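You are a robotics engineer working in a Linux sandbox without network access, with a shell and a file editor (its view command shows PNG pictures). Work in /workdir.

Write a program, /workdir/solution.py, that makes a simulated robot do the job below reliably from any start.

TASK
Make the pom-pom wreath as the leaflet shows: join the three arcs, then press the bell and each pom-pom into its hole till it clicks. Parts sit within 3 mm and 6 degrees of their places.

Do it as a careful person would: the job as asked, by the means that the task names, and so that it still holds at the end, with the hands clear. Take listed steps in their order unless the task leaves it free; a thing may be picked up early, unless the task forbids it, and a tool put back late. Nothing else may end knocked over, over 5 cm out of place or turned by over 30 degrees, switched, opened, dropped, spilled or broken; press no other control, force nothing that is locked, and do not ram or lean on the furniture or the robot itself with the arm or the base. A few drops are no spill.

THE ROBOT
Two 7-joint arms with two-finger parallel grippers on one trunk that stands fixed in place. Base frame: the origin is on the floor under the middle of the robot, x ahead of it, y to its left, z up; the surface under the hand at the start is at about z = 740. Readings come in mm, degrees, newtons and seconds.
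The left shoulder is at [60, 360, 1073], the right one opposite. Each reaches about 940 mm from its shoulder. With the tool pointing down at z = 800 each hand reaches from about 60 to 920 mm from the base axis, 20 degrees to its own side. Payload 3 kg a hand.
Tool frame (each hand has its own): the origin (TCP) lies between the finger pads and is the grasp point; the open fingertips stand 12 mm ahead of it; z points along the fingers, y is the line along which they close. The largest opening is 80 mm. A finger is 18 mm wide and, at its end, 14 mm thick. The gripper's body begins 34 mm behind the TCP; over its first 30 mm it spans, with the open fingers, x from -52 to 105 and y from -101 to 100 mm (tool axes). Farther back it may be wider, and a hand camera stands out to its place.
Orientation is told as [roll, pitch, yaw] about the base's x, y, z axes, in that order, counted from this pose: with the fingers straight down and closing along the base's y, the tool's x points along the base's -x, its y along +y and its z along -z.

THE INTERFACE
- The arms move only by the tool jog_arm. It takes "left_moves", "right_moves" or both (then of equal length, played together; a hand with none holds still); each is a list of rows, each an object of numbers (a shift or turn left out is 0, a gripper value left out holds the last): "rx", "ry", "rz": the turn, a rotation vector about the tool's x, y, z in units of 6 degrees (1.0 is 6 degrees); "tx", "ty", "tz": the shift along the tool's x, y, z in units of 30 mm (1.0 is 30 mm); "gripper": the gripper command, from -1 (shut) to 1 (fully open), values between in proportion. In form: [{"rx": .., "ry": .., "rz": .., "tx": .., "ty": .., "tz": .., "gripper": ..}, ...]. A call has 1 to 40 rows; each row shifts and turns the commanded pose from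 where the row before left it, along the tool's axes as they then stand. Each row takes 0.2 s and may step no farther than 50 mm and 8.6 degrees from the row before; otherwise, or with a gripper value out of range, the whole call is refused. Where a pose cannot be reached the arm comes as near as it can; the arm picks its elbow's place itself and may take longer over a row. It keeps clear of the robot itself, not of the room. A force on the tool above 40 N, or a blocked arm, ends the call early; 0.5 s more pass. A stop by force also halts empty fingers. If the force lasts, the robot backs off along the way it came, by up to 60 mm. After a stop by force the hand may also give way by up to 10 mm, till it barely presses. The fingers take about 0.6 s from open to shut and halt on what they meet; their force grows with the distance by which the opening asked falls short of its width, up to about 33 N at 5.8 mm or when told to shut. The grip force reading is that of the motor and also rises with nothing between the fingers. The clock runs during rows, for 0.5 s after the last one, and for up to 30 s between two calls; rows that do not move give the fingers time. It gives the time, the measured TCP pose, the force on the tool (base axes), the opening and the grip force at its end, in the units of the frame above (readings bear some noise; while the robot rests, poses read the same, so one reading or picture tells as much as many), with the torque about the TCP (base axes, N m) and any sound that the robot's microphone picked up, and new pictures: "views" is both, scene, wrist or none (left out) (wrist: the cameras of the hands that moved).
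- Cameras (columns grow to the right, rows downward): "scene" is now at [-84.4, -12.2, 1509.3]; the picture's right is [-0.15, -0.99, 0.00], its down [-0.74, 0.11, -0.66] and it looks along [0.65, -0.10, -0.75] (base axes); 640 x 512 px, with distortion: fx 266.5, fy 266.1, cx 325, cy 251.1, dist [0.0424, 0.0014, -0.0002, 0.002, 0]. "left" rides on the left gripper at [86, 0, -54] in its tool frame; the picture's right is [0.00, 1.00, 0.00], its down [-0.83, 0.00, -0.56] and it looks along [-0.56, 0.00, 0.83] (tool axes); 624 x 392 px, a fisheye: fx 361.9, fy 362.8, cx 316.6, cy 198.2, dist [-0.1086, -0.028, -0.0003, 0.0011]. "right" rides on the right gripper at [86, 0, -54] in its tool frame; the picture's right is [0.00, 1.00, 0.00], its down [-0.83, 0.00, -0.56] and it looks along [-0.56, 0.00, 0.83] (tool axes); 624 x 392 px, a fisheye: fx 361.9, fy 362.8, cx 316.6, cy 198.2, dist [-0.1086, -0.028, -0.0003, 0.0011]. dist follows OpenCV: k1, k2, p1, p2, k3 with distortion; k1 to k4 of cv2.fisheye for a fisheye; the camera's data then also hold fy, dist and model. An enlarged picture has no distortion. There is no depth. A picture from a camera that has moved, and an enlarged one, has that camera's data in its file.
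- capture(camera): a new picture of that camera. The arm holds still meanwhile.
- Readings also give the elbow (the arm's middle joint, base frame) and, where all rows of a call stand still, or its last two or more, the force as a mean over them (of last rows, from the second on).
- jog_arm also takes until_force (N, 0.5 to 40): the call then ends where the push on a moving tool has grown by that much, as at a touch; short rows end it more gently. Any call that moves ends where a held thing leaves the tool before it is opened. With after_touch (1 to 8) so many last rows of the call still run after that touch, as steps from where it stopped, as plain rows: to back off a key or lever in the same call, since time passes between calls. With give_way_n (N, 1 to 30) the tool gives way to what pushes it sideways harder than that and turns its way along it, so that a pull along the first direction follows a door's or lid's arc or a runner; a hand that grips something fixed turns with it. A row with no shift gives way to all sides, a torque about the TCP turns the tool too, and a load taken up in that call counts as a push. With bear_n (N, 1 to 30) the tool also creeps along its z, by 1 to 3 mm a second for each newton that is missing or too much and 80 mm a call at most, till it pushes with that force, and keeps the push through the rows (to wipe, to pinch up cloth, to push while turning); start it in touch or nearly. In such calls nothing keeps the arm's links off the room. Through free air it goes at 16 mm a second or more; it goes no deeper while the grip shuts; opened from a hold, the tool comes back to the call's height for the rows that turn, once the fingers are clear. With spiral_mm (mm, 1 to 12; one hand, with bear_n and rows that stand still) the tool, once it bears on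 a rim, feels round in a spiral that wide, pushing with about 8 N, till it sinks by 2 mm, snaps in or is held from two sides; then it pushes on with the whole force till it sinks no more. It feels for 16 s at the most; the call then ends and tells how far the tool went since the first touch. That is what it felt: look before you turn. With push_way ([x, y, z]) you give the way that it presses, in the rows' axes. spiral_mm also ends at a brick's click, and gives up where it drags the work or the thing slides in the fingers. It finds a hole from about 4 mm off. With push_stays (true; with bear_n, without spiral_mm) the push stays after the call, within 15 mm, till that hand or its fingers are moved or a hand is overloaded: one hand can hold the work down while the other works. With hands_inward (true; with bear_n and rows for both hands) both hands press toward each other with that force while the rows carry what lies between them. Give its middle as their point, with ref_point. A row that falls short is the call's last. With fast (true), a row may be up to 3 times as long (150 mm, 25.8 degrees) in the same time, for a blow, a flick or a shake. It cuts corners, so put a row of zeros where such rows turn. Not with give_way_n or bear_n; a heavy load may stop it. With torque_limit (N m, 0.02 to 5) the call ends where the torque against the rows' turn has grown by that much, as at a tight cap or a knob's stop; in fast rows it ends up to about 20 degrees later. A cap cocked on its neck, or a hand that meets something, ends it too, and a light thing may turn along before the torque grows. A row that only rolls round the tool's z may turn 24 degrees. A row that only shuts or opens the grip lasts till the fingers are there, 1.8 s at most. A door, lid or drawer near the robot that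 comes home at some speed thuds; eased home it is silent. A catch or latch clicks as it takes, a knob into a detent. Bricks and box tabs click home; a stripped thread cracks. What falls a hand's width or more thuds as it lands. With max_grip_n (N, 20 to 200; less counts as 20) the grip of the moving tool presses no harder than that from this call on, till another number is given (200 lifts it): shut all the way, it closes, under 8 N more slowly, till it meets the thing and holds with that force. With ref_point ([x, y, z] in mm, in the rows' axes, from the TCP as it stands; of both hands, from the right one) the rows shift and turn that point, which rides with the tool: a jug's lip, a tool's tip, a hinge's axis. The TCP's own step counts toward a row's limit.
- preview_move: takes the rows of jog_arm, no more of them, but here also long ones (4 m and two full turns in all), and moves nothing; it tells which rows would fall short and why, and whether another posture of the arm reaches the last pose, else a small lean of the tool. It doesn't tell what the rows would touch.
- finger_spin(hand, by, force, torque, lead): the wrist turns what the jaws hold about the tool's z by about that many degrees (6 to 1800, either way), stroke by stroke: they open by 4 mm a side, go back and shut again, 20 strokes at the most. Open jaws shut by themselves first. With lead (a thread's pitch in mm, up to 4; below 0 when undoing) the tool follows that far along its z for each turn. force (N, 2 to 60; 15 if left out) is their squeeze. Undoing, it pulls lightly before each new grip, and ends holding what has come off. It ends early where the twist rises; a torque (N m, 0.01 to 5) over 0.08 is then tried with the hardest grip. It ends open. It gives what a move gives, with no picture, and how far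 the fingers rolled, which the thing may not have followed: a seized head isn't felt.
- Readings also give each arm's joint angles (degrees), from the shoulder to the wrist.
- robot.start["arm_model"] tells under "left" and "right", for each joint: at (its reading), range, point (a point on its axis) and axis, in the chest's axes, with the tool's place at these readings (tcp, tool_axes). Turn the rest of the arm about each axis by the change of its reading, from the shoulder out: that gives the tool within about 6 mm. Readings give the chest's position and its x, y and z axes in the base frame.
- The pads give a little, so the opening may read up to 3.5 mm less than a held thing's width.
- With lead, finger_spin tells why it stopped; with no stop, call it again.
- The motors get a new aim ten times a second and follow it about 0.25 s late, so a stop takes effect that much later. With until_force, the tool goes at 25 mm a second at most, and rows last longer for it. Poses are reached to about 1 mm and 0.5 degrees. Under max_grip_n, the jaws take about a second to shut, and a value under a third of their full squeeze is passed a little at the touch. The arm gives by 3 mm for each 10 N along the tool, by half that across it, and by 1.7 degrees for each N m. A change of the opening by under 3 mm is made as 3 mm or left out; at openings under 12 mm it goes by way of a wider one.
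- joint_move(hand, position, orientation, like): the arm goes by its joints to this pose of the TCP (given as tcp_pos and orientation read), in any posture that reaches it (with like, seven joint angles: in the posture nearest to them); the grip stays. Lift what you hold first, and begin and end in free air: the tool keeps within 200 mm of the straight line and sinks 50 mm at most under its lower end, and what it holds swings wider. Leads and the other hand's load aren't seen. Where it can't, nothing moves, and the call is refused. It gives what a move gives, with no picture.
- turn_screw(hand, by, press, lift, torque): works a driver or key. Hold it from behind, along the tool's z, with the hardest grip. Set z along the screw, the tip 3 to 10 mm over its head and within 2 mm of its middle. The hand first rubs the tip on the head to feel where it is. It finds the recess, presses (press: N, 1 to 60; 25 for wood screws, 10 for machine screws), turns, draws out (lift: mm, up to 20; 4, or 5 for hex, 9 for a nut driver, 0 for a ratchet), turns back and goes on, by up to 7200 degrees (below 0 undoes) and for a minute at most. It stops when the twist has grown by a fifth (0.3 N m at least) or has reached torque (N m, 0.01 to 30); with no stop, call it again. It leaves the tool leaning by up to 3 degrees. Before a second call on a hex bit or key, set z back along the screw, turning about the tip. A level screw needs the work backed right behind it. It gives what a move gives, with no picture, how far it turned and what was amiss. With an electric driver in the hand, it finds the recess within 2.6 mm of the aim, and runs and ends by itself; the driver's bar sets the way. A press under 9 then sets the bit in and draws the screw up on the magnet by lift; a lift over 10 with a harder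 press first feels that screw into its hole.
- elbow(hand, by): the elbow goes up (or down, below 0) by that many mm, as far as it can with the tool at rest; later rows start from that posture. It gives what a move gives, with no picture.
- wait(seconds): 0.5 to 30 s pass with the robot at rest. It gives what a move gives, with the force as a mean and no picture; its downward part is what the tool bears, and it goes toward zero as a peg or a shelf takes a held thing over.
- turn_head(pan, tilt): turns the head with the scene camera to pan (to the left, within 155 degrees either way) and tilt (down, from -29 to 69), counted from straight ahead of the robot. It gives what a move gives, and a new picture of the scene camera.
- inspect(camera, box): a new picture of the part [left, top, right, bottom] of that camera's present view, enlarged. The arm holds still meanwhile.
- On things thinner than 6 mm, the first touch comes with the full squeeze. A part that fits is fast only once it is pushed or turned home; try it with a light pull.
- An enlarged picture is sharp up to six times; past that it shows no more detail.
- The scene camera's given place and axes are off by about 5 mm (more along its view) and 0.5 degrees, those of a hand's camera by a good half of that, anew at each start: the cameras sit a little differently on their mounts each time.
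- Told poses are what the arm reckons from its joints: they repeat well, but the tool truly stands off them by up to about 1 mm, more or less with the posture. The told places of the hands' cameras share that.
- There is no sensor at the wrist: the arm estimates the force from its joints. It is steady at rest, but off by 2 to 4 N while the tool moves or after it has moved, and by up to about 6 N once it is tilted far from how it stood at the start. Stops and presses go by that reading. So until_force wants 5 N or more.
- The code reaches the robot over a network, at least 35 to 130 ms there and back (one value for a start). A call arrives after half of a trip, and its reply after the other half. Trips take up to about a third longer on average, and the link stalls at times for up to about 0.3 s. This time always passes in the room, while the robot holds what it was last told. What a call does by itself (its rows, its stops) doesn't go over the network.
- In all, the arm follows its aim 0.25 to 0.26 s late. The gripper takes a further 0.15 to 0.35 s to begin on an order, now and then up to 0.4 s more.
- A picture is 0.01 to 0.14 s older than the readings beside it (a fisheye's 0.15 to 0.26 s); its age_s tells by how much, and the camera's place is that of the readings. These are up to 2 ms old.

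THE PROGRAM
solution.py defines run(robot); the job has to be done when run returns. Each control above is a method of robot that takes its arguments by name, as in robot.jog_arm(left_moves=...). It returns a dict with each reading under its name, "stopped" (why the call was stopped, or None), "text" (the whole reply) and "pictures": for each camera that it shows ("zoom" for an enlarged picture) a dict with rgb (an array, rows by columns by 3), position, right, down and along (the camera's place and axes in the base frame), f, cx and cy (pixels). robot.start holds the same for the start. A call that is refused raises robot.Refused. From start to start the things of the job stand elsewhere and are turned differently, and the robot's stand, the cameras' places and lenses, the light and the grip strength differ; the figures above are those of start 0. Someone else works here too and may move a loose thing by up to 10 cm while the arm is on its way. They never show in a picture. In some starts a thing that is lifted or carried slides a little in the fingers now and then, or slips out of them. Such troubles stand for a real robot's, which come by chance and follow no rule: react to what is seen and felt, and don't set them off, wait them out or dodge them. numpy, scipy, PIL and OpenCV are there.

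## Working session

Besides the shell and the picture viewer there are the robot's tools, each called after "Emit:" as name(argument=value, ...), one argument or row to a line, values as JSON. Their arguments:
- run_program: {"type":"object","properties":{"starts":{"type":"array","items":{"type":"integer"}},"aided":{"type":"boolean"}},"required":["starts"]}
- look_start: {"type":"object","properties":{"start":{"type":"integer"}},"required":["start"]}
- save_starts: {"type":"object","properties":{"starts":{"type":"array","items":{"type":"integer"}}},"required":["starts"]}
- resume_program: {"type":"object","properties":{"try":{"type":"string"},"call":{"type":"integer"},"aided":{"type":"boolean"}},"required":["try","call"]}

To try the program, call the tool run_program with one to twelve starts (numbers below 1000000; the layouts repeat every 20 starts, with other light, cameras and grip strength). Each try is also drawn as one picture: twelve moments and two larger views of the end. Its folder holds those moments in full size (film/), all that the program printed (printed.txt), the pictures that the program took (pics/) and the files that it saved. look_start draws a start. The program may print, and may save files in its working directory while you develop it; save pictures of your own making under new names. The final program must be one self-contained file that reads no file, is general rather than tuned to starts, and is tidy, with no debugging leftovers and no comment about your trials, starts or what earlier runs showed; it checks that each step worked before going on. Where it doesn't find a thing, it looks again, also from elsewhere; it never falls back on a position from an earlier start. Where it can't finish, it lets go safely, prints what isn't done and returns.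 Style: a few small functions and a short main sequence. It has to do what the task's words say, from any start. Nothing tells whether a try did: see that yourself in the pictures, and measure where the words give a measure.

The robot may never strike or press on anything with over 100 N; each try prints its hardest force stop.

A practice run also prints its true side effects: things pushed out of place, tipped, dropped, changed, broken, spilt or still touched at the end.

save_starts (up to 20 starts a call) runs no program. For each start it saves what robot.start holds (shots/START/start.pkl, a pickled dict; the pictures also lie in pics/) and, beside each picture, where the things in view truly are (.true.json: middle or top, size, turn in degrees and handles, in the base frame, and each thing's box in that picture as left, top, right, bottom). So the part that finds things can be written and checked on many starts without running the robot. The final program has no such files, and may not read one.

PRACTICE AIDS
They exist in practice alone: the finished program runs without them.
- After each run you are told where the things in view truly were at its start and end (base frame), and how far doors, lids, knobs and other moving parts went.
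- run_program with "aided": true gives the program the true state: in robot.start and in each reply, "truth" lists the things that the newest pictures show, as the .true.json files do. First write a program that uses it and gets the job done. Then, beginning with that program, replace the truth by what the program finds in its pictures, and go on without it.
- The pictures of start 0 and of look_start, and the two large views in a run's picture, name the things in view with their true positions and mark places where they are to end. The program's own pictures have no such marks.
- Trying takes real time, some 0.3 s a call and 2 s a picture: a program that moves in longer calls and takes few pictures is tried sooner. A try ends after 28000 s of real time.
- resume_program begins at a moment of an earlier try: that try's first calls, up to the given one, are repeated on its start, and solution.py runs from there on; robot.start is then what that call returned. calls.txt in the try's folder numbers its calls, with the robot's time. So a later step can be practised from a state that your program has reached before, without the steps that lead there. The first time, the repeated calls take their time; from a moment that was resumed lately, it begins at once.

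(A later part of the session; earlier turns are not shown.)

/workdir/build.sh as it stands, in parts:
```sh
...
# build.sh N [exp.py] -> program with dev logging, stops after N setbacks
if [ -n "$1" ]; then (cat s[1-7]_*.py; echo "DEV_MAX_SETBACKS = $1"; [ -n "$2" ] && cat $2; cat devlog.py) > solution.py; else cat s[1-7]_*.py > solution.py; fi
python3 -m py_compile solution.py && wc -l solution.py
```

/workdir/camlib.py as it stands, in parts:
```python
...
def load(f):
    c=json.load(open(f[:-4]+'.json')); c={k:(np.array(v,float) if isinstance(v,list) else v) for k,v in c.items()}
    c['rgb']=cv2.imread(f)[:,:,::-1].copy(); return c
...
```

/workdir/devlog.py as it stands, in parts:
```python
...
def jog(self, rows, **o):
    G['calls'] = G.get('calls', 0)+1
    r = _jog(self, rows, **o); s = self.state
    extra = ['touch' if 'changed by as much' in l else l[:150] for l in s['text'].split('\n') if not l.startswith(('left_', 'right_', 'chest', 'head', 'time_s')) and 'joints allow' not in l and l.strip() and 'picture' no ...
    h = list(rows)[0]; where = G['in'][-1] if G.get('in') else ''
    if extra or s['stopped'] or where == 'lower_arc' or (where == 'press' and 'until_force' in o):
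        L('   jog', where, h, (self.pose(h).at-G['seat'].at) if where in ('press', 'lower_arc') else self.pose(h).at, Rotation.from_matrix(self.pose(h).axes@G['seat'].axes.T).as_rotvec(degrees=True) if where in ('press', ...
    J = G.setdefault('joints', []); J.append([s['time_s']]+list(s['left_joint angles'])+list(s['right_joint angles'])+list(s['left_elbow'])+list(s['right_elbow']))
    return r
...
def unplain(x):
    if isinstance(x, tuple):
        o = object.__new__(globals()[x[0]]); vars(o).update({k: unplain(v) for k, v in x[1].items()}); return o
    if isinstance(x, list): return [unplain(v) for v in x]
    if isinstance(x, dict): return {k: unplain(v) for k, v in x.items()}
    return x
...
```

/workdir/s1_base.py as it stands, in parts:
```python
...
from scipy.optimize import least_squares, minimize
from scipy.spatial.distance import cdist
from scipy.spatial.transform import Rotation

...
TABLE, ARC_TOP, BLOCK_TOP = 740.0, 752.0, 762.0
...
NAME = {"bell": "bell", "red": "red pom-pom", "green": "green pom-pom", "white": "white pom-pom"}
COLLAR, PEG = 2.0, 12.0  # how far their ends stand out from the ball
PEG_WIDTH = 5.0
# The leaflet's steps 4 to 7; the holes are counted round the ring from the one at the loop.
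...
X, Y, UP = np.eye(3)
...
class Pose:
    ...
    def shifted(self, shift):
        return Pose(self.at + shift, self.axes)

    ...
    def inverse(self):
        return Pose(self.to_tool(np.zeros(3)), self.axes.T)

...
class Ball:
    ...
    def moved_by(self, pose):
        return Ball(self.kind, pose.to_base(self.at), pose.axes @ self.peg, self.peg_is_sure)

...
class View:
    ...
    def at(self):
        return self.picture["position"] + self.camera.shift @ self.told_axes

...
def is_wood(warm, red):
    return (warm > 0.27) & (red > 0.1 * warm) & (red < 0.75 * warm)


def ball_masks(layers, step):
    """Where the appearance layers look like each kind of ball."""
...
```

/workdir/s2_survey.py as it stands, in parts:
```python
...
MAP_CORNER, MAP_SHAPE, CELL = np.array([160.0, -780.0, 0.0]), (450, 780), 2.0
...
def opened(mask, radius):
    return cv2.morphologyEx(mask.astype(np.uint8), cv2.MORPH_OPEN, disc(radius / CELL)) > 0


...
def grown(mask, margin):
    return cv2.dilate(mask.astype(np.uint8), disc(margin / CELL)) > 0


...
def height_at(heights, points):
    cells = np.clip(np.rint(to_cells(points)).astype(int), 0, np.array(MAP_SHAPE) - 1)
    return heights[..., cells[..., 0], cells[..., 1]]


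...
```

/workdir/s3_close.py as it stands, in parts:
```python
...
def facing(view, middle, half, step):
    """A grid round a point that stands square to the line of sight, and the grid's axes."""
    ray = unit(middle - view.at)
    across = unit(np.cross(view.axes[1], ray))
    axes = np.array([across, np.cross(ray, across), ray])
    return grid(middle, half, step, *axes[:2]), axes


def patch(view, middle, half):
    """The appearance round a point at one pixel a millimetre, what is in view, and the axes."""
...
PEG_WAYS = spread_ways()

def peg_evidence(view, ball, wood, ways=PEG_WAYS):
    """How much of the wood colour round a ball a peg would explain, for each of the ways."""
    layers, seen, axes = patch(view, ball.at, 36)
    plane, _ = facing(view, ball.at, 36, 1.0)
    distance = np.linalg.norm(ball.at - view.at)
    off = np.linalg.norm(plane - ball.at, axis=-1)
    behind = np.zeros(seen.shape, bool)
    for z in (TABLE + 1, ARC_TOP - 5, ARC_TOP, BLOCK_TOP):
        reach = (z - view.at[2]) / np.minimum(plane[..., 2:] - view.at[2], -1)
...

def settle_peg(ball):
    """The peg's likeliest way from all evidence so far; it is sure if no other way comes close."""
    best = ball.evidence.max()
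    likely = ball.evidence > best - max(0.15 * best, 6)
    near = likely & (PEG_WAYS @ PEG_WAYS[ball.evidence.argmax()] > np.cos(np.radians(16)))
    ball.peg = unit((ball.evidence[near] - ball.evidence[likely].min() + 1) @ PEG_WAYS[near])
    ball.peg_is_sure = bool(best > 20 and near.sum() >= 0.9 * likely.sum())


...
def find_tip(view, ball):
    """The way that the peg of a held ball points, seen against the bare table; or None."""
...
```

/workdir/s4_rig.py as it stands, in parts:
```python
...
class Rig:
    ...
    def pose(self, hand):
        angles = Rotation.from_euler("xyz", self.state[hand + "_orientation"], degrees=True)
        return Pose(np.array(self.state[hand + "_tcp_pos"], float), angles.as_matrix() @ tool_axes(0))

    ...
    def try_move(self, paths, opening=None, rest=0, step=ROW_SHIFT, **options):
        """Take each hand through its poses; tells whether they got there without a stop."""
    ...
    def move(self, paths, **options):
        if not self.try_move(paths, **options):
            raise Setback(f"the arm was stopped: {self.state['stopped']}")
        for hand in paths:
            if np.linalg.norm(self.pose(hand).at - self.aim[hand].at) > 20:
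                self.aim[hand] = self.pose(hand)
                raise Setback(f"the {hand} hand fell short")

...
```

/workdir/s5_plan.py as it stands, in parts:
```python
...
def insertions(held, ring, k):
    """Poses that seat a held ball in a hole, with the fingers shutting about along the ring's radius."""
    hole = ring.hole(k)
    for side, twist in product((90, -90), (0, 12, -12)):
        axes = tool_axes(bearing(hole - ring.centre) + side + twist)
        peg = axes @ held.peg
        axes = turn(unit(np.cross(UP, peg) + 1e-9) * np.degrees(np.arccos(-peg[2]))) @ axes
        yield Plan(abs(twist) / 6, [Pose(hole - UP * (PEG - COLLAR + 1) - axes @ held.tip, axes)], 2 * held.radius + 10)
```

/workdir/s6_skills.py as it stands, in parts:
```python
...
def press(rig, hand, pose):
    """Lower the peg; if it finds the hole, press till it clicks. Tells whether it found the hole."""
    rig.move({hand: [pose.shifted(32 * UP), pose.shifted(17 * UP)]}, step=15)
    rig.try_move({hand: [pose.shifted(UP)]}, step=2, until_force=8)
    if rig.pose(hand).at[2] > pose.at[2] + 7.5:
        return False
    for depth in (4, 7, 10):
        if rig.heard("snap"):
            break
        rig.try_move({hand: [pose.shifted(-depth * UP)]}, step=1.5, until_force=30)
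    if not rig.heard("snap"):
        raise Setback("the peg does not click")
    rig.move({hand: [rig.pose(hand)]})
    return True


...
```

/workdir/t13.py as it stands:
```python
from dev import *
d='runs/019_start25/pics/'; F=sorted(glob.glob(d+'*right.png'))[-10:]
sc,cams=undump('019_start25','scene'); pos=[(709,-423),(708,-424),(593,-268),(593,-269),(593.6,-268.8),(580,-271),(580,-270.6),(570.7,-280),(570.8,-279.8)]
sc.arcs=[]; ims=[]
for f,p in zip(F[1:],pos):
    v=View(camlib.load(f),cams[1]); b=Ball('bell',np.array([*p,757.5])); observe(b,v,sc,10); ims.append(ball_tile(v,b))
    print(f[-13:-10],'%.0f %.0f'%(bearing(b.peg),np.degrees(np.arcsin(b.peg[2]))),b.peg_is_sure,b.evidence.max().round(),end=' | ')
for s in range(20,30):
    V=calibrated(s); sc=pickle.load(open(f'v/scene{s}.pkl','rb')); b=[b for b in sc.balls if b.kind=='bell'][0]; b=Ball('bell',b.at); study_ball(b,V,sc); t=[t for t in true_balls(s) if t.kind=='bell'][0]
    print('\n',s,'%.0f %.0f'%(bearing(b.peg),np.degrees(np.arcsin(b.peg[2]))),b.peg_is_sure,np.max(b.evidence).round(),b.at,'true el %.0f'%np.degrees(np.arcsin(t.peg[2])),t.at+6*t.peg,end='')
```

View /workdir/v/a.png

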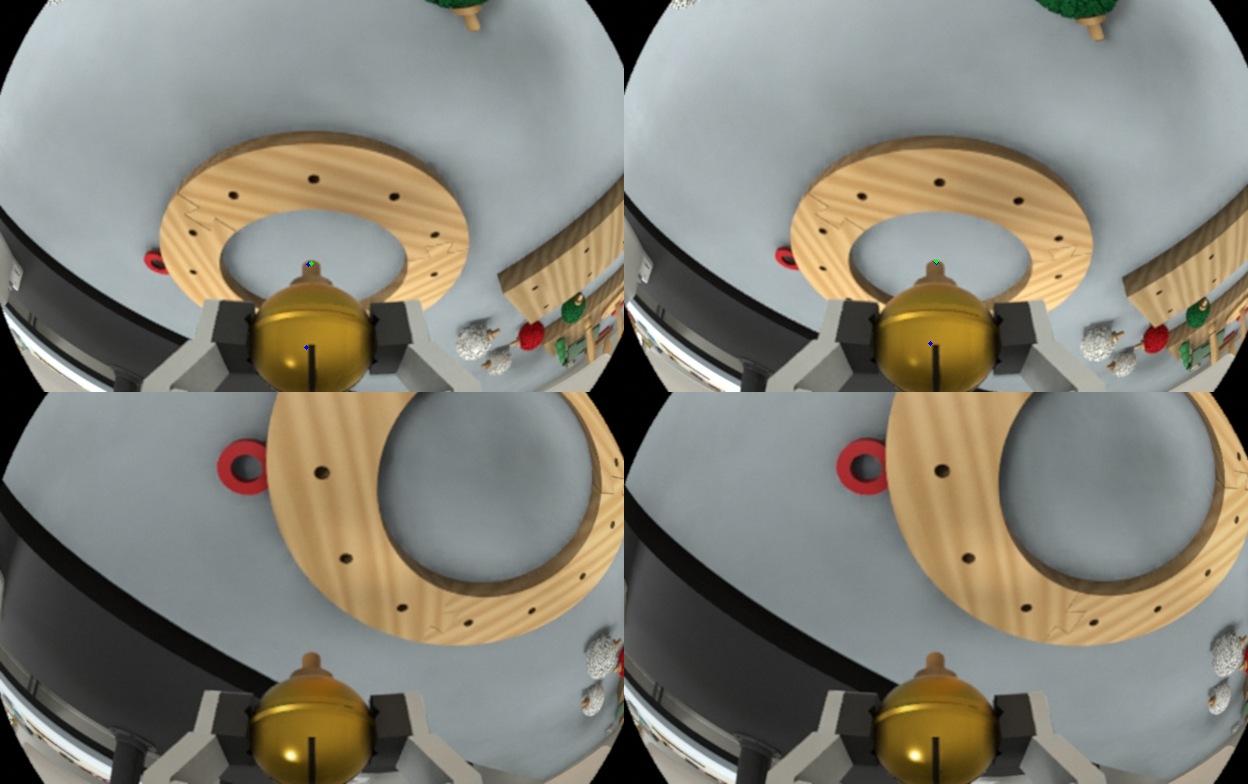

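```bash
cd /workdir && python3 - <<'E'
s=open('s3_close.py').read()
a=s.index('def peg_evidence'); b=s.index('def settle_peg')
s=s[:a]+'''def peg_cover(pixels, ways, radius, distance):
    """Which pixels round a ball its collar and peg cover, for each way; all in the axes of a patch."""
    side, away = np.hypot(ways[:, :1], ways[:, 1:2]) + 1e-6, ways[:, 2:]
    along, across = ways[:, :2] / side @ pixels.T, ways[:, [1, 0]] * np.float32([1, -1]) / side @ pixels.T
    covered = np.zeros(along.shape, bool)
    for root, end, half in ((radius - 1.5, radius + COLLAR, 6.8), (radius, radius + PEG, 2.9)):
        scale = distance / (distance + end * away)
        chord = (half * scale) ** 2 - across ** 2
        bulge = np.sqrt(abs(chord)) * abs(away + end / distance * side ** 2)
        covered |= (chord > 0) & (along > root * side * scale - bulge) & (along < end * side * scale + bulge)
    return covered & ((away < 0) | (np.hypot(*pixels.T) > radius))


def peg_evidence(view, ball, wood, ways=PEG_WAYS):
    """How much of the wood colour round a ball a peg would explain, for each of the ways."""
    layers, seen, axes = patch(view, ball.at, 36)
    plane, _ = facing(view, ball.at, 36, 1.0)
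    off = np.linalg.norm(plane - ball.at, axis=-1)
    behind = np.zeros(seen.shape, bool)
    for z in (TABLE + 1, ARC_TOP - 5, ARC_TOP, BLOCK_TOP):
        reach = (z - view.at[2]) / np.minimum(plane[..., 2:] - view.at[2], -1)
        behind |= height_at(wood, view.at + reach * (plane - view.at)) >= z
    masks = ball_masks(layers, 1.0)
    evidence = np.where(is_wood(*layers[:2]), ~behind | (off < ball.radius - 1), -0.7)
    evidence[(masks["red"] | masks["green"] | masks["bell"]) & (off > ball.radius + 2)] = 0
    if ball.kind == "bell":  # its rim and the haloes of its glints have the tint of wood
        inside = off < ball.radius + 2
        brass = inside & (layers[0] > 0.95)
        glint = grown(layers[2] > np.median(layers[2][inside]) + 0.6, 3 * CELL)
        evidence[inside & (glint | (evidence > 0) & ~opened((evidence > 0) & ~brass, 2 * CELL))] = 0
        evidence[brass] = -0.7
    telling = seen & (evidence != 0) & (off < 37)
    pixels = (plane[telling] - ball.at) @ axes[:2].T
    distance = float(np.linalg.norm(ball.at - view.at))
    return peg_cover(np.float32(pixels), np.float32(ways @ axes.T), ball.radius, distance) @ evidence[telling]


'''+s[b:]
open('s3_close.py','w').write(s)
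s=open('s1_base.py').read()
s=s.replace('COLLAR, PEG = 2.0, 12.0','COLLAR, PEG = 3.0, 12.0').replace('from scipy.spatial.distance import cdist\n','')
open('s1_base.py','w').write(s)
s=open('s5_plan.py').read()
s=s.replace('UP * (PEG - COLLAR + 1)','UP * SEAT_DEPTH')
open('s5_plan.py','w').write(s)
s=open('s1_base.py').read()
s=s.replace('PEG_WIDTH = 5.0','PEG_WIDTH, SEAT_DEPTH = 5.0, 11.0')
open('s1_base.py','w').write(s)
s=open('s6_skills.py').read()
a=s.index('    rig.move({hand: [pose.shifted(32 * UP)'); b=s.index('    for depth in (4, 7, 10)')
s=s[:a]+'''    rig.move({hand: [pose.shifted(32 * UP), pose.shifted(16 * UP)]}, step=15, rest=1)
    rig.aim[hand] = rig.pose(hand)
    rig.try_move({hand: [pose.shifted(14 * UP), pose.shifted(5 * UP)]}, step=2, rest=1)
    if rig.pose(hand).at[2] > pose.at[2] + 8:
        return False
'''+s[b:]
open('s6_skills.py','w').write(s)
s=open('devlog.py').read()
s=s.replace("(where == 'press' and 'until_force' in o)","where == 'press'")
open('devlog.py','w').write(s)
E
python3 t13.py; python3 - <<'E'
from dev import *
for f in sorted(glob.glob('runs/020_start27/d_tip*'))[:2]:
    v,b,p=unplain(pickle.load(open(f,'rb'))); t=time.time(); r=find_tip(v,b); print(r.moved_by(p.inverse()).tip,time.time()-t)
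E
python3 resume.py 019_start27 89 0
```

```text
089 -163 23 True 625.0 | 091 -167 22 False 0.0 | 103 58 -10 False 0.0 | 106 88 -31 True 500.0 | 108 88 -25 False 423.0 | 120 -94 2 True 668.0 | 122 -94 -2 True 667.0 | 133 -122 -36 False 425.0 | 136 -123 -21 False 453.0 | 
 20 -17 -24 False -1.0 [ 665.03 -195.96  770.31] true el -0 [ 669. -192.  770.]
 21 123 1 True 212.0 [ 630.67 -535.81  756.7 ] true el -0 [ 627. -533.  758.]
 22 148 2 True 287.0 [ 730.09 -348.39  756.87] true el -0 [ 725. -345.  758.]
 23 29 87 True 158.0 [ 710.31 -315.55  757.92] true el 90 [ 709. -316.  763.]
 24 -42 -2 True 235.0 [ 588.94 -309.83  757.44] true el -0 [ 594. -315.  758.]
 25 -163 25 True 233.0 [ 708.24 -423.91  758.82] true el 28 [ 703. -426.  760.]
 26 -23 -41 False 1.0 [ 657.12 -290.37  757.58] true el -26 [ 663. -292.  754.]
 27 141 2 True 326.0 [ 746.15 -243.    756.87] true el -0 [ 741. -239.  758.]
 28 -72 -1 True 248.0 [ 472.06 -249.73  756.86] true el -0 [ 473. -256.  758.]
 29 49 -26 True 157.0 [ 649.84 -228.52  757.38] true el -26 [ 653. -224.  754.][ 3.57  1.4  29.25] 0.05078482627868652
[ 0.91  1.35 32.28] 0.051119089126586914
1580 solution.py
```

Emit:
resume_program(
  try="019_start27",
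  call=89,
)

```text
start 27: the program ran to its end; ended at 266 s after 43 calls; force stops 1, the hardest at 41 N; side effects: wreath bell is still touched; picture: runs/021_start27/film.png
truly, at the start (base frame, mm): hanger arc middle [692.0, 148.0, 746.0], turned -74.0 degrees; wreath arc middle [511.0, 142.0, 746.0], turned 74.0 degrees; wreath arc middle [583.0, -27.0, 746.0], turned -179.0 degrees; big white pom-pom middle [645.0, 337.0, 760.0], turned 44.0 degrees; wreath bell middle [741.0, -239.0, 758.0], turned 141.0 degrees; big white pom-pom middle [739.0, 173.0, 757.0], turned 29.0 degrees; big green pom-pom middle [566.0, -278.0, 760.0], turned 61.0 degrees; big white pom-pom middle [605.0, -78.0, 764.0], turned -88.0 degrees; big red pom-pom middle [590.0, 507.0, 760.0], turned -30.0 degrees; big white pom-pom middle [694.0, 258.0, 760.0], turned 154.0 degrees; big green pom-pom middle [619.0, 193.0, 763.0], turned -23.0 degrees; big white pom-pom middle [444.0, -196.0, 760.0], turned -4.0 degrees; big red pom-pom middle [485.0, -283.0, 760.0], turned 161.0 degrees; big white pom-pom middle [744.0, -81.0, 760.0], turned 94.0 degrees; big green pom-pom middle [457.0, 467.0, 760.0], turned -6.0 degrees; turned post middle [583.0, -377.0, 825.0], turned -90.0 degrees
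truly, at the end (base frame, mm): hanger arc middle [338.0, 64.0, 752.0], turned 57.0 degrees; wreath arc middle [468.0, 58.0, 746.0], turned -62.0 degrees; wreath arc middle [405.0, -44.0, 746.0], turned 178.0 degrees; big white pom-pom middle [645.0, 337.0, 760.0], turned 44.0 degrees; wreath bell middle [351.0, 93.0, 806.0], turned -137.0 degrees; big white pom-pom middle [499.0, 270.0, 757.0], turned -51.0 degrees; big green pom-pom middle [566.0, -278.0, 760.0], turned 61.0 degrees; big white pom-pom middle [420.0, -331.0, 760.0], turned -140.0 degrees; big red pom-pom middle [590.0, 507.0, 760.0], turned -30.0 degrees; big white pom-pom middle [694.0, 258.0, 760.0], turned 154.0 degrees; big green pom-pom middle [592.0, 121.0, 760.0], turned 162.0 degrees; big white pom-pom middle [444.0, -196.0, 760.0], turned -4.0 degrees; big red pom-pom middle [485.0, -283.0, 760.0], turned 161.0 degrees; big white pom-pom middle [744.0, -81.0, 760.0], turned 94.0 degrees; big green pom-pom middle [457.0, 467.0, 760.0], turned -6.0 degrees; turned post middle [583.0, -377.0, 825.0], turned -90.0 degrees
SystemError: too many setbacks: the peg does not find the hole
time 265.7 misses 4
```

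```bash
cd /workdir && cat runs/021_start27/log.txt | tail -70 && wc -l s*.py
```

```text
 191.3 c89 stand_clear
 191.3 c89 fit_ball bell 0
 202.0 c92   observe bell True [ 746.6 -242.4  756.8] moved [ 0.4  0.3 -0.2] peg 141 el 0 turned 1 True 731
 207.9 c96   grasped right [ 723.  -223.1  758.8] [  0.2   0.1 -39.5] err [ 0.4 -0.4  0. ] w 4.4 cost -9
 216.0 c99   taker sees [ 1.1 -0.1  0.9]
 227.6 c106   tip left ball [0. 0. 0.] lean 7.9 3.2 tip [ 4.1  1.7 29.2]
 229.9 c108   fit find_hole 3 [0 1 2 4 5 6 7] moved [-0.  -0.5 -0.3] [ 0.1 -0.1  0. ]
 232.0 c109    jog press left [-0.6 -0.8 15.9] [-0.1  0.  -0.2] F [0.8, -2.9, 0.9] w 33.6 
 234.1 c110    jog press left [ 0.3 -0.2  8.4] [-0.1  0.  -0.2] F [-1.3, -0.9, 10.7] w 33.6 
 234.1 c110   press False
 237.9 c113   tip left ball [ 3.  -0.1 -3. ] lean 8.5 2.8 tip [ 7.4  1.4 26.1]
 240.3 c115   fit find_hole 3 [2 4 5 6] moved [-5.   3.7  0.6] [ 2.5 -0.3  0.2]
 242.4 c116    jog press left [-0.2 -0.2 20.5] [-0.2 -0.   0.1] F [-4.1, -0.4, 16.2] w 33.6 
 244.1 c117    jog press left [ 0.8 -0.7 20.8] [-0.  -0.   0.1] F [1.5, 0.0, 4.1] w 33.6 ['stops so far: 1, the hardest at 41 N', 'stopped in row 6 (left hand): the force on the tool passed its limit at 41 N (the readings are from after the stop); the commanded pose is now the mea']
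 244.1 c117   press False
 245.2 c118    jog fit_ball left [340.8  83.5 817.8]  F [2.2, 1.4, -1.7] w 33.6 ['stops so far: 1, the hardest at 41 N']
 246.8 c119    jog fit_ball left [494.4 106.2 861.3]  F [0.5, -2.1, -1.7] w 33.6 ['stops so far: 1, the hardest at 41 N']
 247.7 c120    jog fit_ball left [494.1 106.2 861.2]  F [0.4, -1.6, -1.1] w 33.6 ['stops so far: 1, the hardest at 41 N']
 247.7 c120   tip left ball [-8.4  0.1  8.5] lean 9.1 2.0 tip [-3.7  1.2 37.6]
 249.2 c121    jog find_hole left [325.4  69.1 848.4]  F [0.8, -2.3, 0.5] w 33.6 ['stops so far: 1, the hardest at 41 N']
 250.1 c122    jog find_hole left [325.2  69.1 848.8]  F [0.8, -1.3, -0.2] w 33.6 ['stops so far: 1, the hardest at 41 N']
 250.1 c122   fit find_hole 3 [2 4 5 6] moved [0.9 0.9 1.8] [ 3.4  0.4 -0.5]
 252.1 c123    jog press left [-0.2 -0.4 15.3] [0.1 0.2 0.3] F [1.5, -0.8, 1.3] w 33.6 ['stops so far: 1, the hardest at 41 N']
 254.1 c124    jog press left [ 0.2 -0.2 11.7] [-0.3 -0.2 -0.1] F [-4.5, 1.2, 20.0] w 33.6 ['stops so far: 1, the hardest at 41 N']
 254.1 c124   press False
 255.2 c125    jog fit_ball left [351.3  94.  813.1]  F [0.4, -1.8, -2.1] w 33.6 ['stops so far: 1, the hardest at 41 N']
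 256.8 c126    jog fit_ball left [497.3 109.1 863.1]  F [0.3, -1.1, -1.3] w 33.6 ['stops so far: 1, the hardest at 41 N']
 257.7 c127    jog fit_ball left [497.2 109.  863. ]  F [0.6, -1.7, -1.6] w 33.6 ['stops so far: 1, the hardest at 41 N']
 257.7 c127   tip left ball [-9.2  0.2  9.4] lean 8.6 2.3 tip [-4.8  1.3 38.5]
 259.4 c128    jog find_hole left [327.   70.7 848.8]  F [1.0, -3.0, -0.5] w 33.6 ['stops so far: 1, the hardest at 41 N']
 260.4 c129    jog find_hole left [327.5  70.9 848.7]  F [0.7, -2.9, -0.4] w 33.6 ['stops so far: 1, the hardest at 41 N']
 260.4 c129   fit find_hole 3 [2 4 5 6] moved [-0.1 -1.8  0.5] [ 2.9 -0.3  0.2]
 262.4 c130    jog press left [ 0.3 -0.3 16.1] [ 0.1  0.  -0.3] F [0.3, -2.5, 1.2] w 33.6 ['stops so far: 1, the hardest at 41 N']
 264.5 c131    jog press left [ 0.7 -0.5 11.1] [0.1 0.  0.2] F [-2.4, 1.9, 19.3] w 33.6 ['stops so far: 1, the hardest at 41 N']
 264.5 c131   press False
 265.7 c132    jog fit_ball left [351.8  92.6 813.5]  F [0.5, -1.0, -0.7] w 33.6 ['stops so far: 1, the hardest at 41 N']
 265.7 c132 SETBACK the peg does not find the hole ['fit_ball']
 265.7 c132 SystemError: too many setbacks: the peg does not find the hole
   297 s1_base.py
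   277 s2_survey.py
   185 s3_close.py
   108 s4_rig.py
   181 s5_plan.py
   358 s6_skills.py
    50 s7_main.py
  1580 solution.py
  3036 total
```

```bash
cd /workdir && cat s1_base.py s4_rig.py
```

```text
"""Make the pom-pom wreath: join the three arcs, then press in the bell and the pom-poms.

The hand cameras survey the table and are calibrated on the drilled holes. A bell or pom-pom
lies on its side, so one hand pinches its peg and the other takes the ball along the peg's
axis and presses it home. Lengths are in mm and angles in degrees, in the base frame.
"""
from dataclasses import dataclass, field, replace
from functools import partial
from itertools import islice, product

import cv2
import numpy as np
from scipy import ndimage
from scipy.cluster.hierarchy import fclusterdata
from scipy.optimize import least_squares, minimize
from scipy.spatial.transform import Rotation

# The kit. An arc's own frame has its origin in the ring's middle and its x axis through the
# arc's middle; the tab is at +60 degrees and the socket at -60.
TABLE, ARC_TOP, BLOCK_TOP = 740.0, 752.0, 762.0
INNER, HOLE_CIRCLE, OUTER = 66.0, 88.0, 110.0
ARC_HOLES = (45, 15, -15, -45)
LOOP_ANGLE, LOOP_AT, LOOP_RADIUS = -15, 119.0, 11.0
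BLOCK_SIZE = (185.0, 120.0)
RADIUS = {"bell": 17.5, "red": 20.0, "green": 20.0, "white": 20.0}
NAME = {"bell": "bell", "red": "red pom-pom", "green": "green pom-pom", "white": "white pom-pom"}
COLLAR, PEG = 3.0, 12.0  # how far their ends stand out from the ball
PEG_WIDTH, SEAT_DEPTH = 5.0, 11.0
# The leaflet's steps 4 to 7; the holes are counted round the ring from the one at the loop.
LEAFLET = (("bell", (0,)), ("red", (4, 8)), ("green", (2, 6, 10)), ("white", (1, 3, 5, 7, 9, 11)))

HANDS = ("left", "right")
SIDE = {"left": 1, "right": -1}
OTHER = {"left": "right", "right": "left"}
X, Y, UP = np.eye(3)


class Setback(Exception):
    """A step did not work; it may be tried again."""


# ---------------------------------------------------------------- geometry

def unit(vector):
    return vector / np.linalg.norm(vector, axis=-1, keepdims=True)


def heading(angle):
    """The level unit vector(s) at that angle from the x axis."""
    angle = np.radians(angle)
    return np.stack([np.cos(angle), np.sin(angle), np.zeros_like(angle)], -1)


def bearing(vector):
    return np.degrees(np.arctan2(vector[..., 1], vector[..., 0]))


def wrapped(angle):
    return (angle + 180) % 360 - 180


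def level_distance(a, b):
    return np.linalg.norm((a - b)[..., :2], axis=-1)


def at_height(point, z):
    return np.array([point[0], point[1], z], float)


def turn(vector):
    """The rotation matrix of a rotation vector in degrees."""
    return Rotation.from_rotvec(vector, degrees=True).as_matrix()


def tool_axes(yaw, pitch=0.0, roll=0.0):
    """Axes (columns) of a tool that points down; a positive pitch raises its camera."""
    return turn(UP * yaw) @ np.diag([-1.0, 1.0, -1.0]) @ turn(Y * pitch) @ turn(X * roll)


@dataclass
class Pose:
    at: np.ndarray
    axes: np.ndarray

    def shifted(self, shift):
        return Pose(self.at + shift, self.axes)

    def backed(self, distance):
        return self.shifted(-distance * self.axes[:, 2])

    def angle_to(self, other):
        return np.degrees(Rotation.from_matrix(self.axes.T @ other.axes).magnitude())

    def to_base(self, points):
        return self.at + points @ self.axes.T

    def to_tool(self, points):
        return (points - self.at) @ self.axes

    def inverse(self):
        return Pose(self.to_tool(np.zeros(3)), self.axes.T)

    def __matmul__(self, other):
        return Pose(self.to_base(other.at), self.axes @ other.axes)


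@dataclass(eq=False)
class Ball:
    """The bell or a pom-pom; peg is the way its peg points, once that has been seen."""
    kind: str
    at: np.ndarray
    peg: np.ndarray = field(default_factory=lambda: np.zeros(3))
    peg_is_sure: bool = False
    evidence: np.ndarray = 0.0
    sightings: list = field(default_factory=list)

    @property
    def radius(self):
        return RADIUS[self.kind]

    @property
    def tip(self):
        return self.at + self.peg * (self.radius + PEG)

    def moved_by(self, pose):
        return Ball(self.kind, pose.to_base(self.at), pose.axes @ self.peg, self.peg_is_sure)

    def outline(self, margin=0):
        return self.at + (self.radius + margin) * heading(np.arange(0, 360, 20))

    def spheres(self):
        """Middles and radii of spheres that cover the ball and its peg."""
        return [(self.at, self.radius)] + [(self.at + self.peg * (self.radius + out), 5.0) for out in (2, 8)]


@dataclass(eq=False)
class Arc:
    """One arc, or several that are joined on at the first one's tab."""
    centre: np.ndarray
    angle: float
    count: int = 1
    has_loop: bool = False

    @property
    def frame(self):
        return Pose(self.centre, turn(UP * self.angle))

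    def set_frame(self, frame):
        self.centre, self.angle = at_height(frame.at, ARC_TOP), float(bearing(frame.axes[:, 0]))

    def next_arc(self):
        return Arc(self.centre, self.angle + 120 * self.count)

    def point(self, angle, radius=HOLE_CIRCLE):
        return self.centre + np.asarray(radius)[..., None] * heading(self.angle + np.asarray(angle))

    def holes(self):
        return self.point([a + 120 * i for i in range(self.count) for a in ARC_HOLES])

    def hole(self, k):
        return self.point(LOOP_ANGLE + 30 * k)

    def outline(self):
        end = 120 * self.count - 60
        sweep = np.linspace(-60, end, 24 * self.count)
        parts = [self.point(sweep, OUTER), self.point(sweep[::-1], INNER)]
        if self.count < 3:
            parts.insert(1, self.point([end, end + 7, end + 8, end], [95, 99, 79, 81]))
            parts.append(self.point([-60, -52, -53, -60], [81, 79, 99, 95]))
        return np.vstack(parts)

    def loop(self, radius=LOOP_RADIUS):
        return self.point(LOOP_ANGLE, LOOP_AT) + radius * heading(np.arange(0, 360, 30))


# ---------------------------------------------------------------- pictures

@dataclass
class Camera:
    """What is learnt of a hand camera: how it sits off its told place, and the table's colour."""
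    shift: np.ndarray = field(default_factory=lambda: np.zeros(3))
    twist: np.ndarray = field(default_factory=lambda: np.zeros(3))
    grey: np.ndarray = field(default_factory=lambda: np.ones(3))


class View:
    """A hand camera's picture, with the fingers that stand in it masked out."""

    def __init__(self, picture, camera, fingers=()):
        self.picture, self.camera = picture, camera
        self.told_axes = unit(np.array([picture[k] for k in ("right", "down", "along")], float))
        self.clear = np.ones(picture["rgb"].shape[:2], np.uint8)
        for corners in fingers:
            cv2.fillConvexPoly(self.clear, cv2.convexHull(self.project(corners).astype(np.int32)), 0)

    @property
    def at(self):
        return self.picture["position"] + self.camera.shift @ self.told_axes

    @property
    def axes(self):
        return turn(self.camera.twist).T @ self.told_axes

    def project(self, points):
        p = self.picture
        x, y, z = np.moveaxis((points - self.at) @ self.axes.T, -1, 0)
        off = np.hypot(x, y) + 1e-9
        angle = np.minimum(np.arctan2(off, z), 1.3)
        if p.get("model") == "fisheye":
            scale = angle * np.polyval([*p["dist"][::-1], 1], angle ** 2) / off
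        else:
            scale = np.tan(angle) / off
        return np.stack([p["f"] * x * scale + p["cx"], p.get("fy", p["f"]) * y * scale + p["cy"]], -1)

    def sample(self, points):
        """The white-balanced colours at a grid of points, and which of the points are in view."""
        pixels = self.project(points).astype(np.float32)
        rgb = cv2.remap(self.picture["rgb"], pixels, None, cv2.INTER_LINEAR).astype(np.float32)
        seen = cv2.remap(self.clear, pixels, None, cv2.INTER_NEAREST) > 0
        seen &= unit(points - self.at) @ self.axes[2] > np.cos(np.radians(58))
        return (rgb + 3) / self.camera.grey.astype(np.float32), seen


def grid(middle, half, step, across=X, along=Y):
    ticks = np.arange(-half, half + step / 2, step)
    return middle + ticks[:, None, None] * across + ticks[None, :, None] * along


def disc(radius):
    ticks = np.arange(-int(radius), int(radius) + 1)
    return (np.hypot(ticks[:, None], ticks) <= radius).astype(np.uint8)


def ramp(values, low, high):
    return np.clip((values - low) / (high - low), 0, 1)


def tints(rgb):
    """How much redder than blue, and than green, each colour is."""
    logs = np.log(rgb)
    return logs[..., 0] - logs[..., 2], logs[..., 0] - logs[..., 1]


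def appearance(rgb, seen):
    """Four layers: the two tints, the log brightness, and fine texture (a lone edge has little)."""
    logs = np.log(rgb.mean(-1) + 10)
    fine = cv2.GaussianBlur(logs, (0, 0), 0.8) - cv2.GaussianBlur(logs, (0, 0), 2)
    spread = np.clip(cv2.GaussianBlur(abs(fine), (0, 0), 1.5) * 4000, 0, 255).astype(np.uint8)
    smooth = cv2.GaussianBlur(rgb, (0, 0), 0.8)
    bright = np.log(smooth[..., 1] / np.median(rgb[seen, 1]))
    return np.array([*tints(smooth), bright, cv2.medianBlur(spread, 7) / 4000], np.float32)


def is_wood(warm, red):
    return (warm > 0.27) & (red > 0.1 * warm) & (red < 0.75 * warm)


def ball_masks(layers, step):
    """Where the appearance layers look like each kind of ball."""
    warm, red, bright, rough = layers
    levels = np.clip(128 + 100 * bright, 0, 255).astype(np.uint8)
    glare = levels > cv2.medianBlur(levels, 2 * int(50 / step) + 1) + 18.0
    pale = (warm < 0.27) & (abs(red) < 0.12) & (bright > -0.2)
    return {"bell": (warm > 0.85) & (red < 0.7) & (bright > -0.9),
            "red": (red > 1.0) & (rough > 0.008),
            "green": (red < -0.5) & (rough > 0.008),
            "white": pale & (rough > 0.008) & ((warm > 0.02) | glare)}


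def dark_spots(rgb, seen, step):
    """Grid places (fractional indices) of the drilled holes in a picture of the wood's plane."""
    bright = cv2.GaussianBlur(rgb[..., 0], (0, 0), 0.3 / step)
    dark = 1 - bright / cv2.morphologyEx(bright, cv2.MORPH_CLOSE, disc(5.5 / step))
    wood = is_wood(*tints(rgb)) & seen
    _, _, stats, middles = cv2.connectedComponentsWithStats(((dark > 0.25) & seen).astype(np.uint8))
    rim = heading(np.arange(0, 360, 20))[:, :2] * 5.5 / step
    reach = int(5 / step)
    ticks = np.arange(-reach, reach + 1)
    spots = []
    for (_, _, *sides, area), middle in zip(stats, middles[:, ::-1]):
        if not (14 <= area * step ** 2 <= 55 and 4 <= min(sides) * step and max(sides) * step <= 9.5):
            continue
        if ndimage.map_coordinates(wood, (middle + rim).T, order=0).mean() < 0.9:
            continue
        i, j = np.rint(middle).astype(int)
        weight = ramp(dark[i - reach:i + reach + 1, j - reach:j + reach + 1], 0.15, 0.35)
        if weight.shape == (len(ticks), len(ticks)):
            weight = weight * disc(reach)
            spots.append([i + weight.sum(1) @ ticks / weight.sum(), j + weight.sum(0) @ ticks / weight.sum()])
    return np.reshape(spots, (-1, 2))


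def find_holes(view, plane):
    """The holes that a view shows, as points of a plane grid."""
    across, along = plane[1, 0] - plane[0, 0], plane[0, 1] - plane[0, 0]
    spots = dark_spots(*view.sample(plane), np.linalg.norm(across))
    return plane[0, 0] + spots @ np.array([across, along])


# ---------------------------------------------------------------- the robot

ROW_SHIFT, ROW_TURN, MOST_ROWS = 48.0, 8.2, 40
CAMERA_AT = np.array([86.0, 0.0, -54.0])


def shoulder(hand):
    return np.array([60.0, 360.0 * SIDE[hand], 1073.0])


def lean_and_yaw(hand, pose):
    """The tool's lean as a rotation vector, its yaw, and the yaw at which the wrist is mid-range."""
    along = pose.axes[:, 2]
    axis = np.cross(along, UP)
    lean = axis / (np.linalg.norm(axis) + 1e-9) * np.degrees(np.arccos(np.clip(-along[2], -1, 1)))
    easiest = bearing(pose.at - shoulder(hand)) - 45 * SIDE[hand]
    yaw = bearing(-(turn(lean).T @ pose.axes)[:, 0])
    return lean, easiest + wrapped(yaw - easiest), easiest


def poses_between(hand, start, end, step=ROW_SHIFT):
    """Poses one row apart on a straight line; the yaw goes the way round that the wrist can."""
    (lean, yaw, _), (last_lean, last_yaw, _) = lean_and_yaw(hand, start), lean_and_yaw(hand, end)
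    swing = np.linalg.norm(last_lean - lean)
    angle = np.hypot(abs(last_yaw - yaw) + 0.4 * swing, swing)
    count = int(np.ceil(max(np.linalg.norm(end.at - start.at) / step, angle / ROW_TURN, 1)))
    return [Pose(start.at + share * (end.at - start.at),
                 turn(lean + share * (last_lean - lean)) @ tool_axes(yaw + share * (last_yaw - yaw)))
            for share in np.arange(1, count + 1) / count]


def row_between(start, end):
    spin = Rotation.from_matrix(start.axes.T @ end.axes).as_rotvec(degrees=True)
    return dict(zip(("tx", "ty", "tz", "rx", "ry", "rz"), map(float, [*start.to_tool(end.at) / 30, *spin / 6])))


def finger_corners(pose, opening):
    """The corners of boxes round the pad and the shank of each finger."""
    boxes = (((-2, 17), (-6, 15)), ((-2, 30), (-36, 0)))
    return [pose.to_base(np.array([[x, side * (opening / 2 + y), z] for x, y, z in product((-12, 12), *box)]))
            for side in (1, -1) for box in boxes]


class Rig:
    """Moves the hands, works the grips and takes pictures."""

    def __init__(self, robot):
        self.robot, self.state = robot, robot.start
        self.aim = {hand: self.pose(hand) for hand in HANDS}
        self.cameras = {hand: Camera() for hand in HANDS}
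        self.load = dict.fromkeys(HANDS)

    def pose(self, hand):
        angles = Rotation.from_euler("xyz", self.state[hand + "_orientation"], degrees=True)
        return Pose(np.array(self.state[hand + "_tcp_pos"], float), angles.as_matrix() @ tool_axes(0))

    def opening(self, hand):
        return self.state[hand + "_grip_width"]

    def push(self, hand):
        return self.state[hand + "_ft_force"][2]

    def heard(self, sound):
        return any(line.startswith("heard") and sound in line for line in self.state["text"].splitlines())

    def jog(self, rows, **options):
        self.state = self.robot.jog_arm(**{hand + "_moves": moves for hand, moves in rows.items()}, **options)
        if self.state["stopped"]:
            self.aim.update({hand: self.pose(hand) for hand in rows})
        return not self.state["stopped"]

    def try_move(self, paths, opening=None, rest=0, step=ROW_SHIFT, **options):
        """Take each hand through its poses; tells whether they got there without a stop."""
        rows = {}
        for hand, path in paths.items():
            poses = [self.aim[hand]]
            for goal in path:
                poses += poses_between(hand, poses[-1], goal, step)
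            rows[hand] = [row_between(*pair) for pair in zip(poses, poses[1:])]
            self.aim[hand] = poses[-1]
        for hand, width in (opening or {}).items():
            rows[hand][0]["gripper"] = width / 40 - 1
        count = max(map(len, rows.values())) + rest
        rows = {hand: moves + [{}] * (count - len(moves)) for hand, moves in rows.items()}
        return all(self.jog({hand: moves[first:first + MOST_ROWS] for hand, moves in rows.items()}, **options)
                   for first in range(0, count, MOST_ROWS))

    def move(self, paths, **options):
        if not self.try_move(paths, **options):
            raise Setback(f"the arm was stopped: {self.state['stopped']}")
        for hand in paths:
            if np.linalg.norm(self.pose(hand).at - self.aim[hand].at) > 20:
                self.aim[hand] = self.pose(hand)
                raise Setback(f"the {hand} hand fell short")

    def grip(self, hand, opening):
        """Open or shut the fingers; gives the opening that they came to."""
        self.jog({hand: [{"gripper": opening / 40 - 1}]})
        return self.opening(hand)

    def look(self, *hands):
        """Let hands come to rest in free air and take a picture from each."""
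        self.jog({hand: [{}] * 2 for hand in hands}, views="wrist")
        self.aim.update({hand: self.pose(hand) for hand in hands})
        return [View(self.state["pictures"][hand], self.cameras[hand],
                     finger_corners(self.pose(hand), self.opening(hand))) for hand in hands]
```

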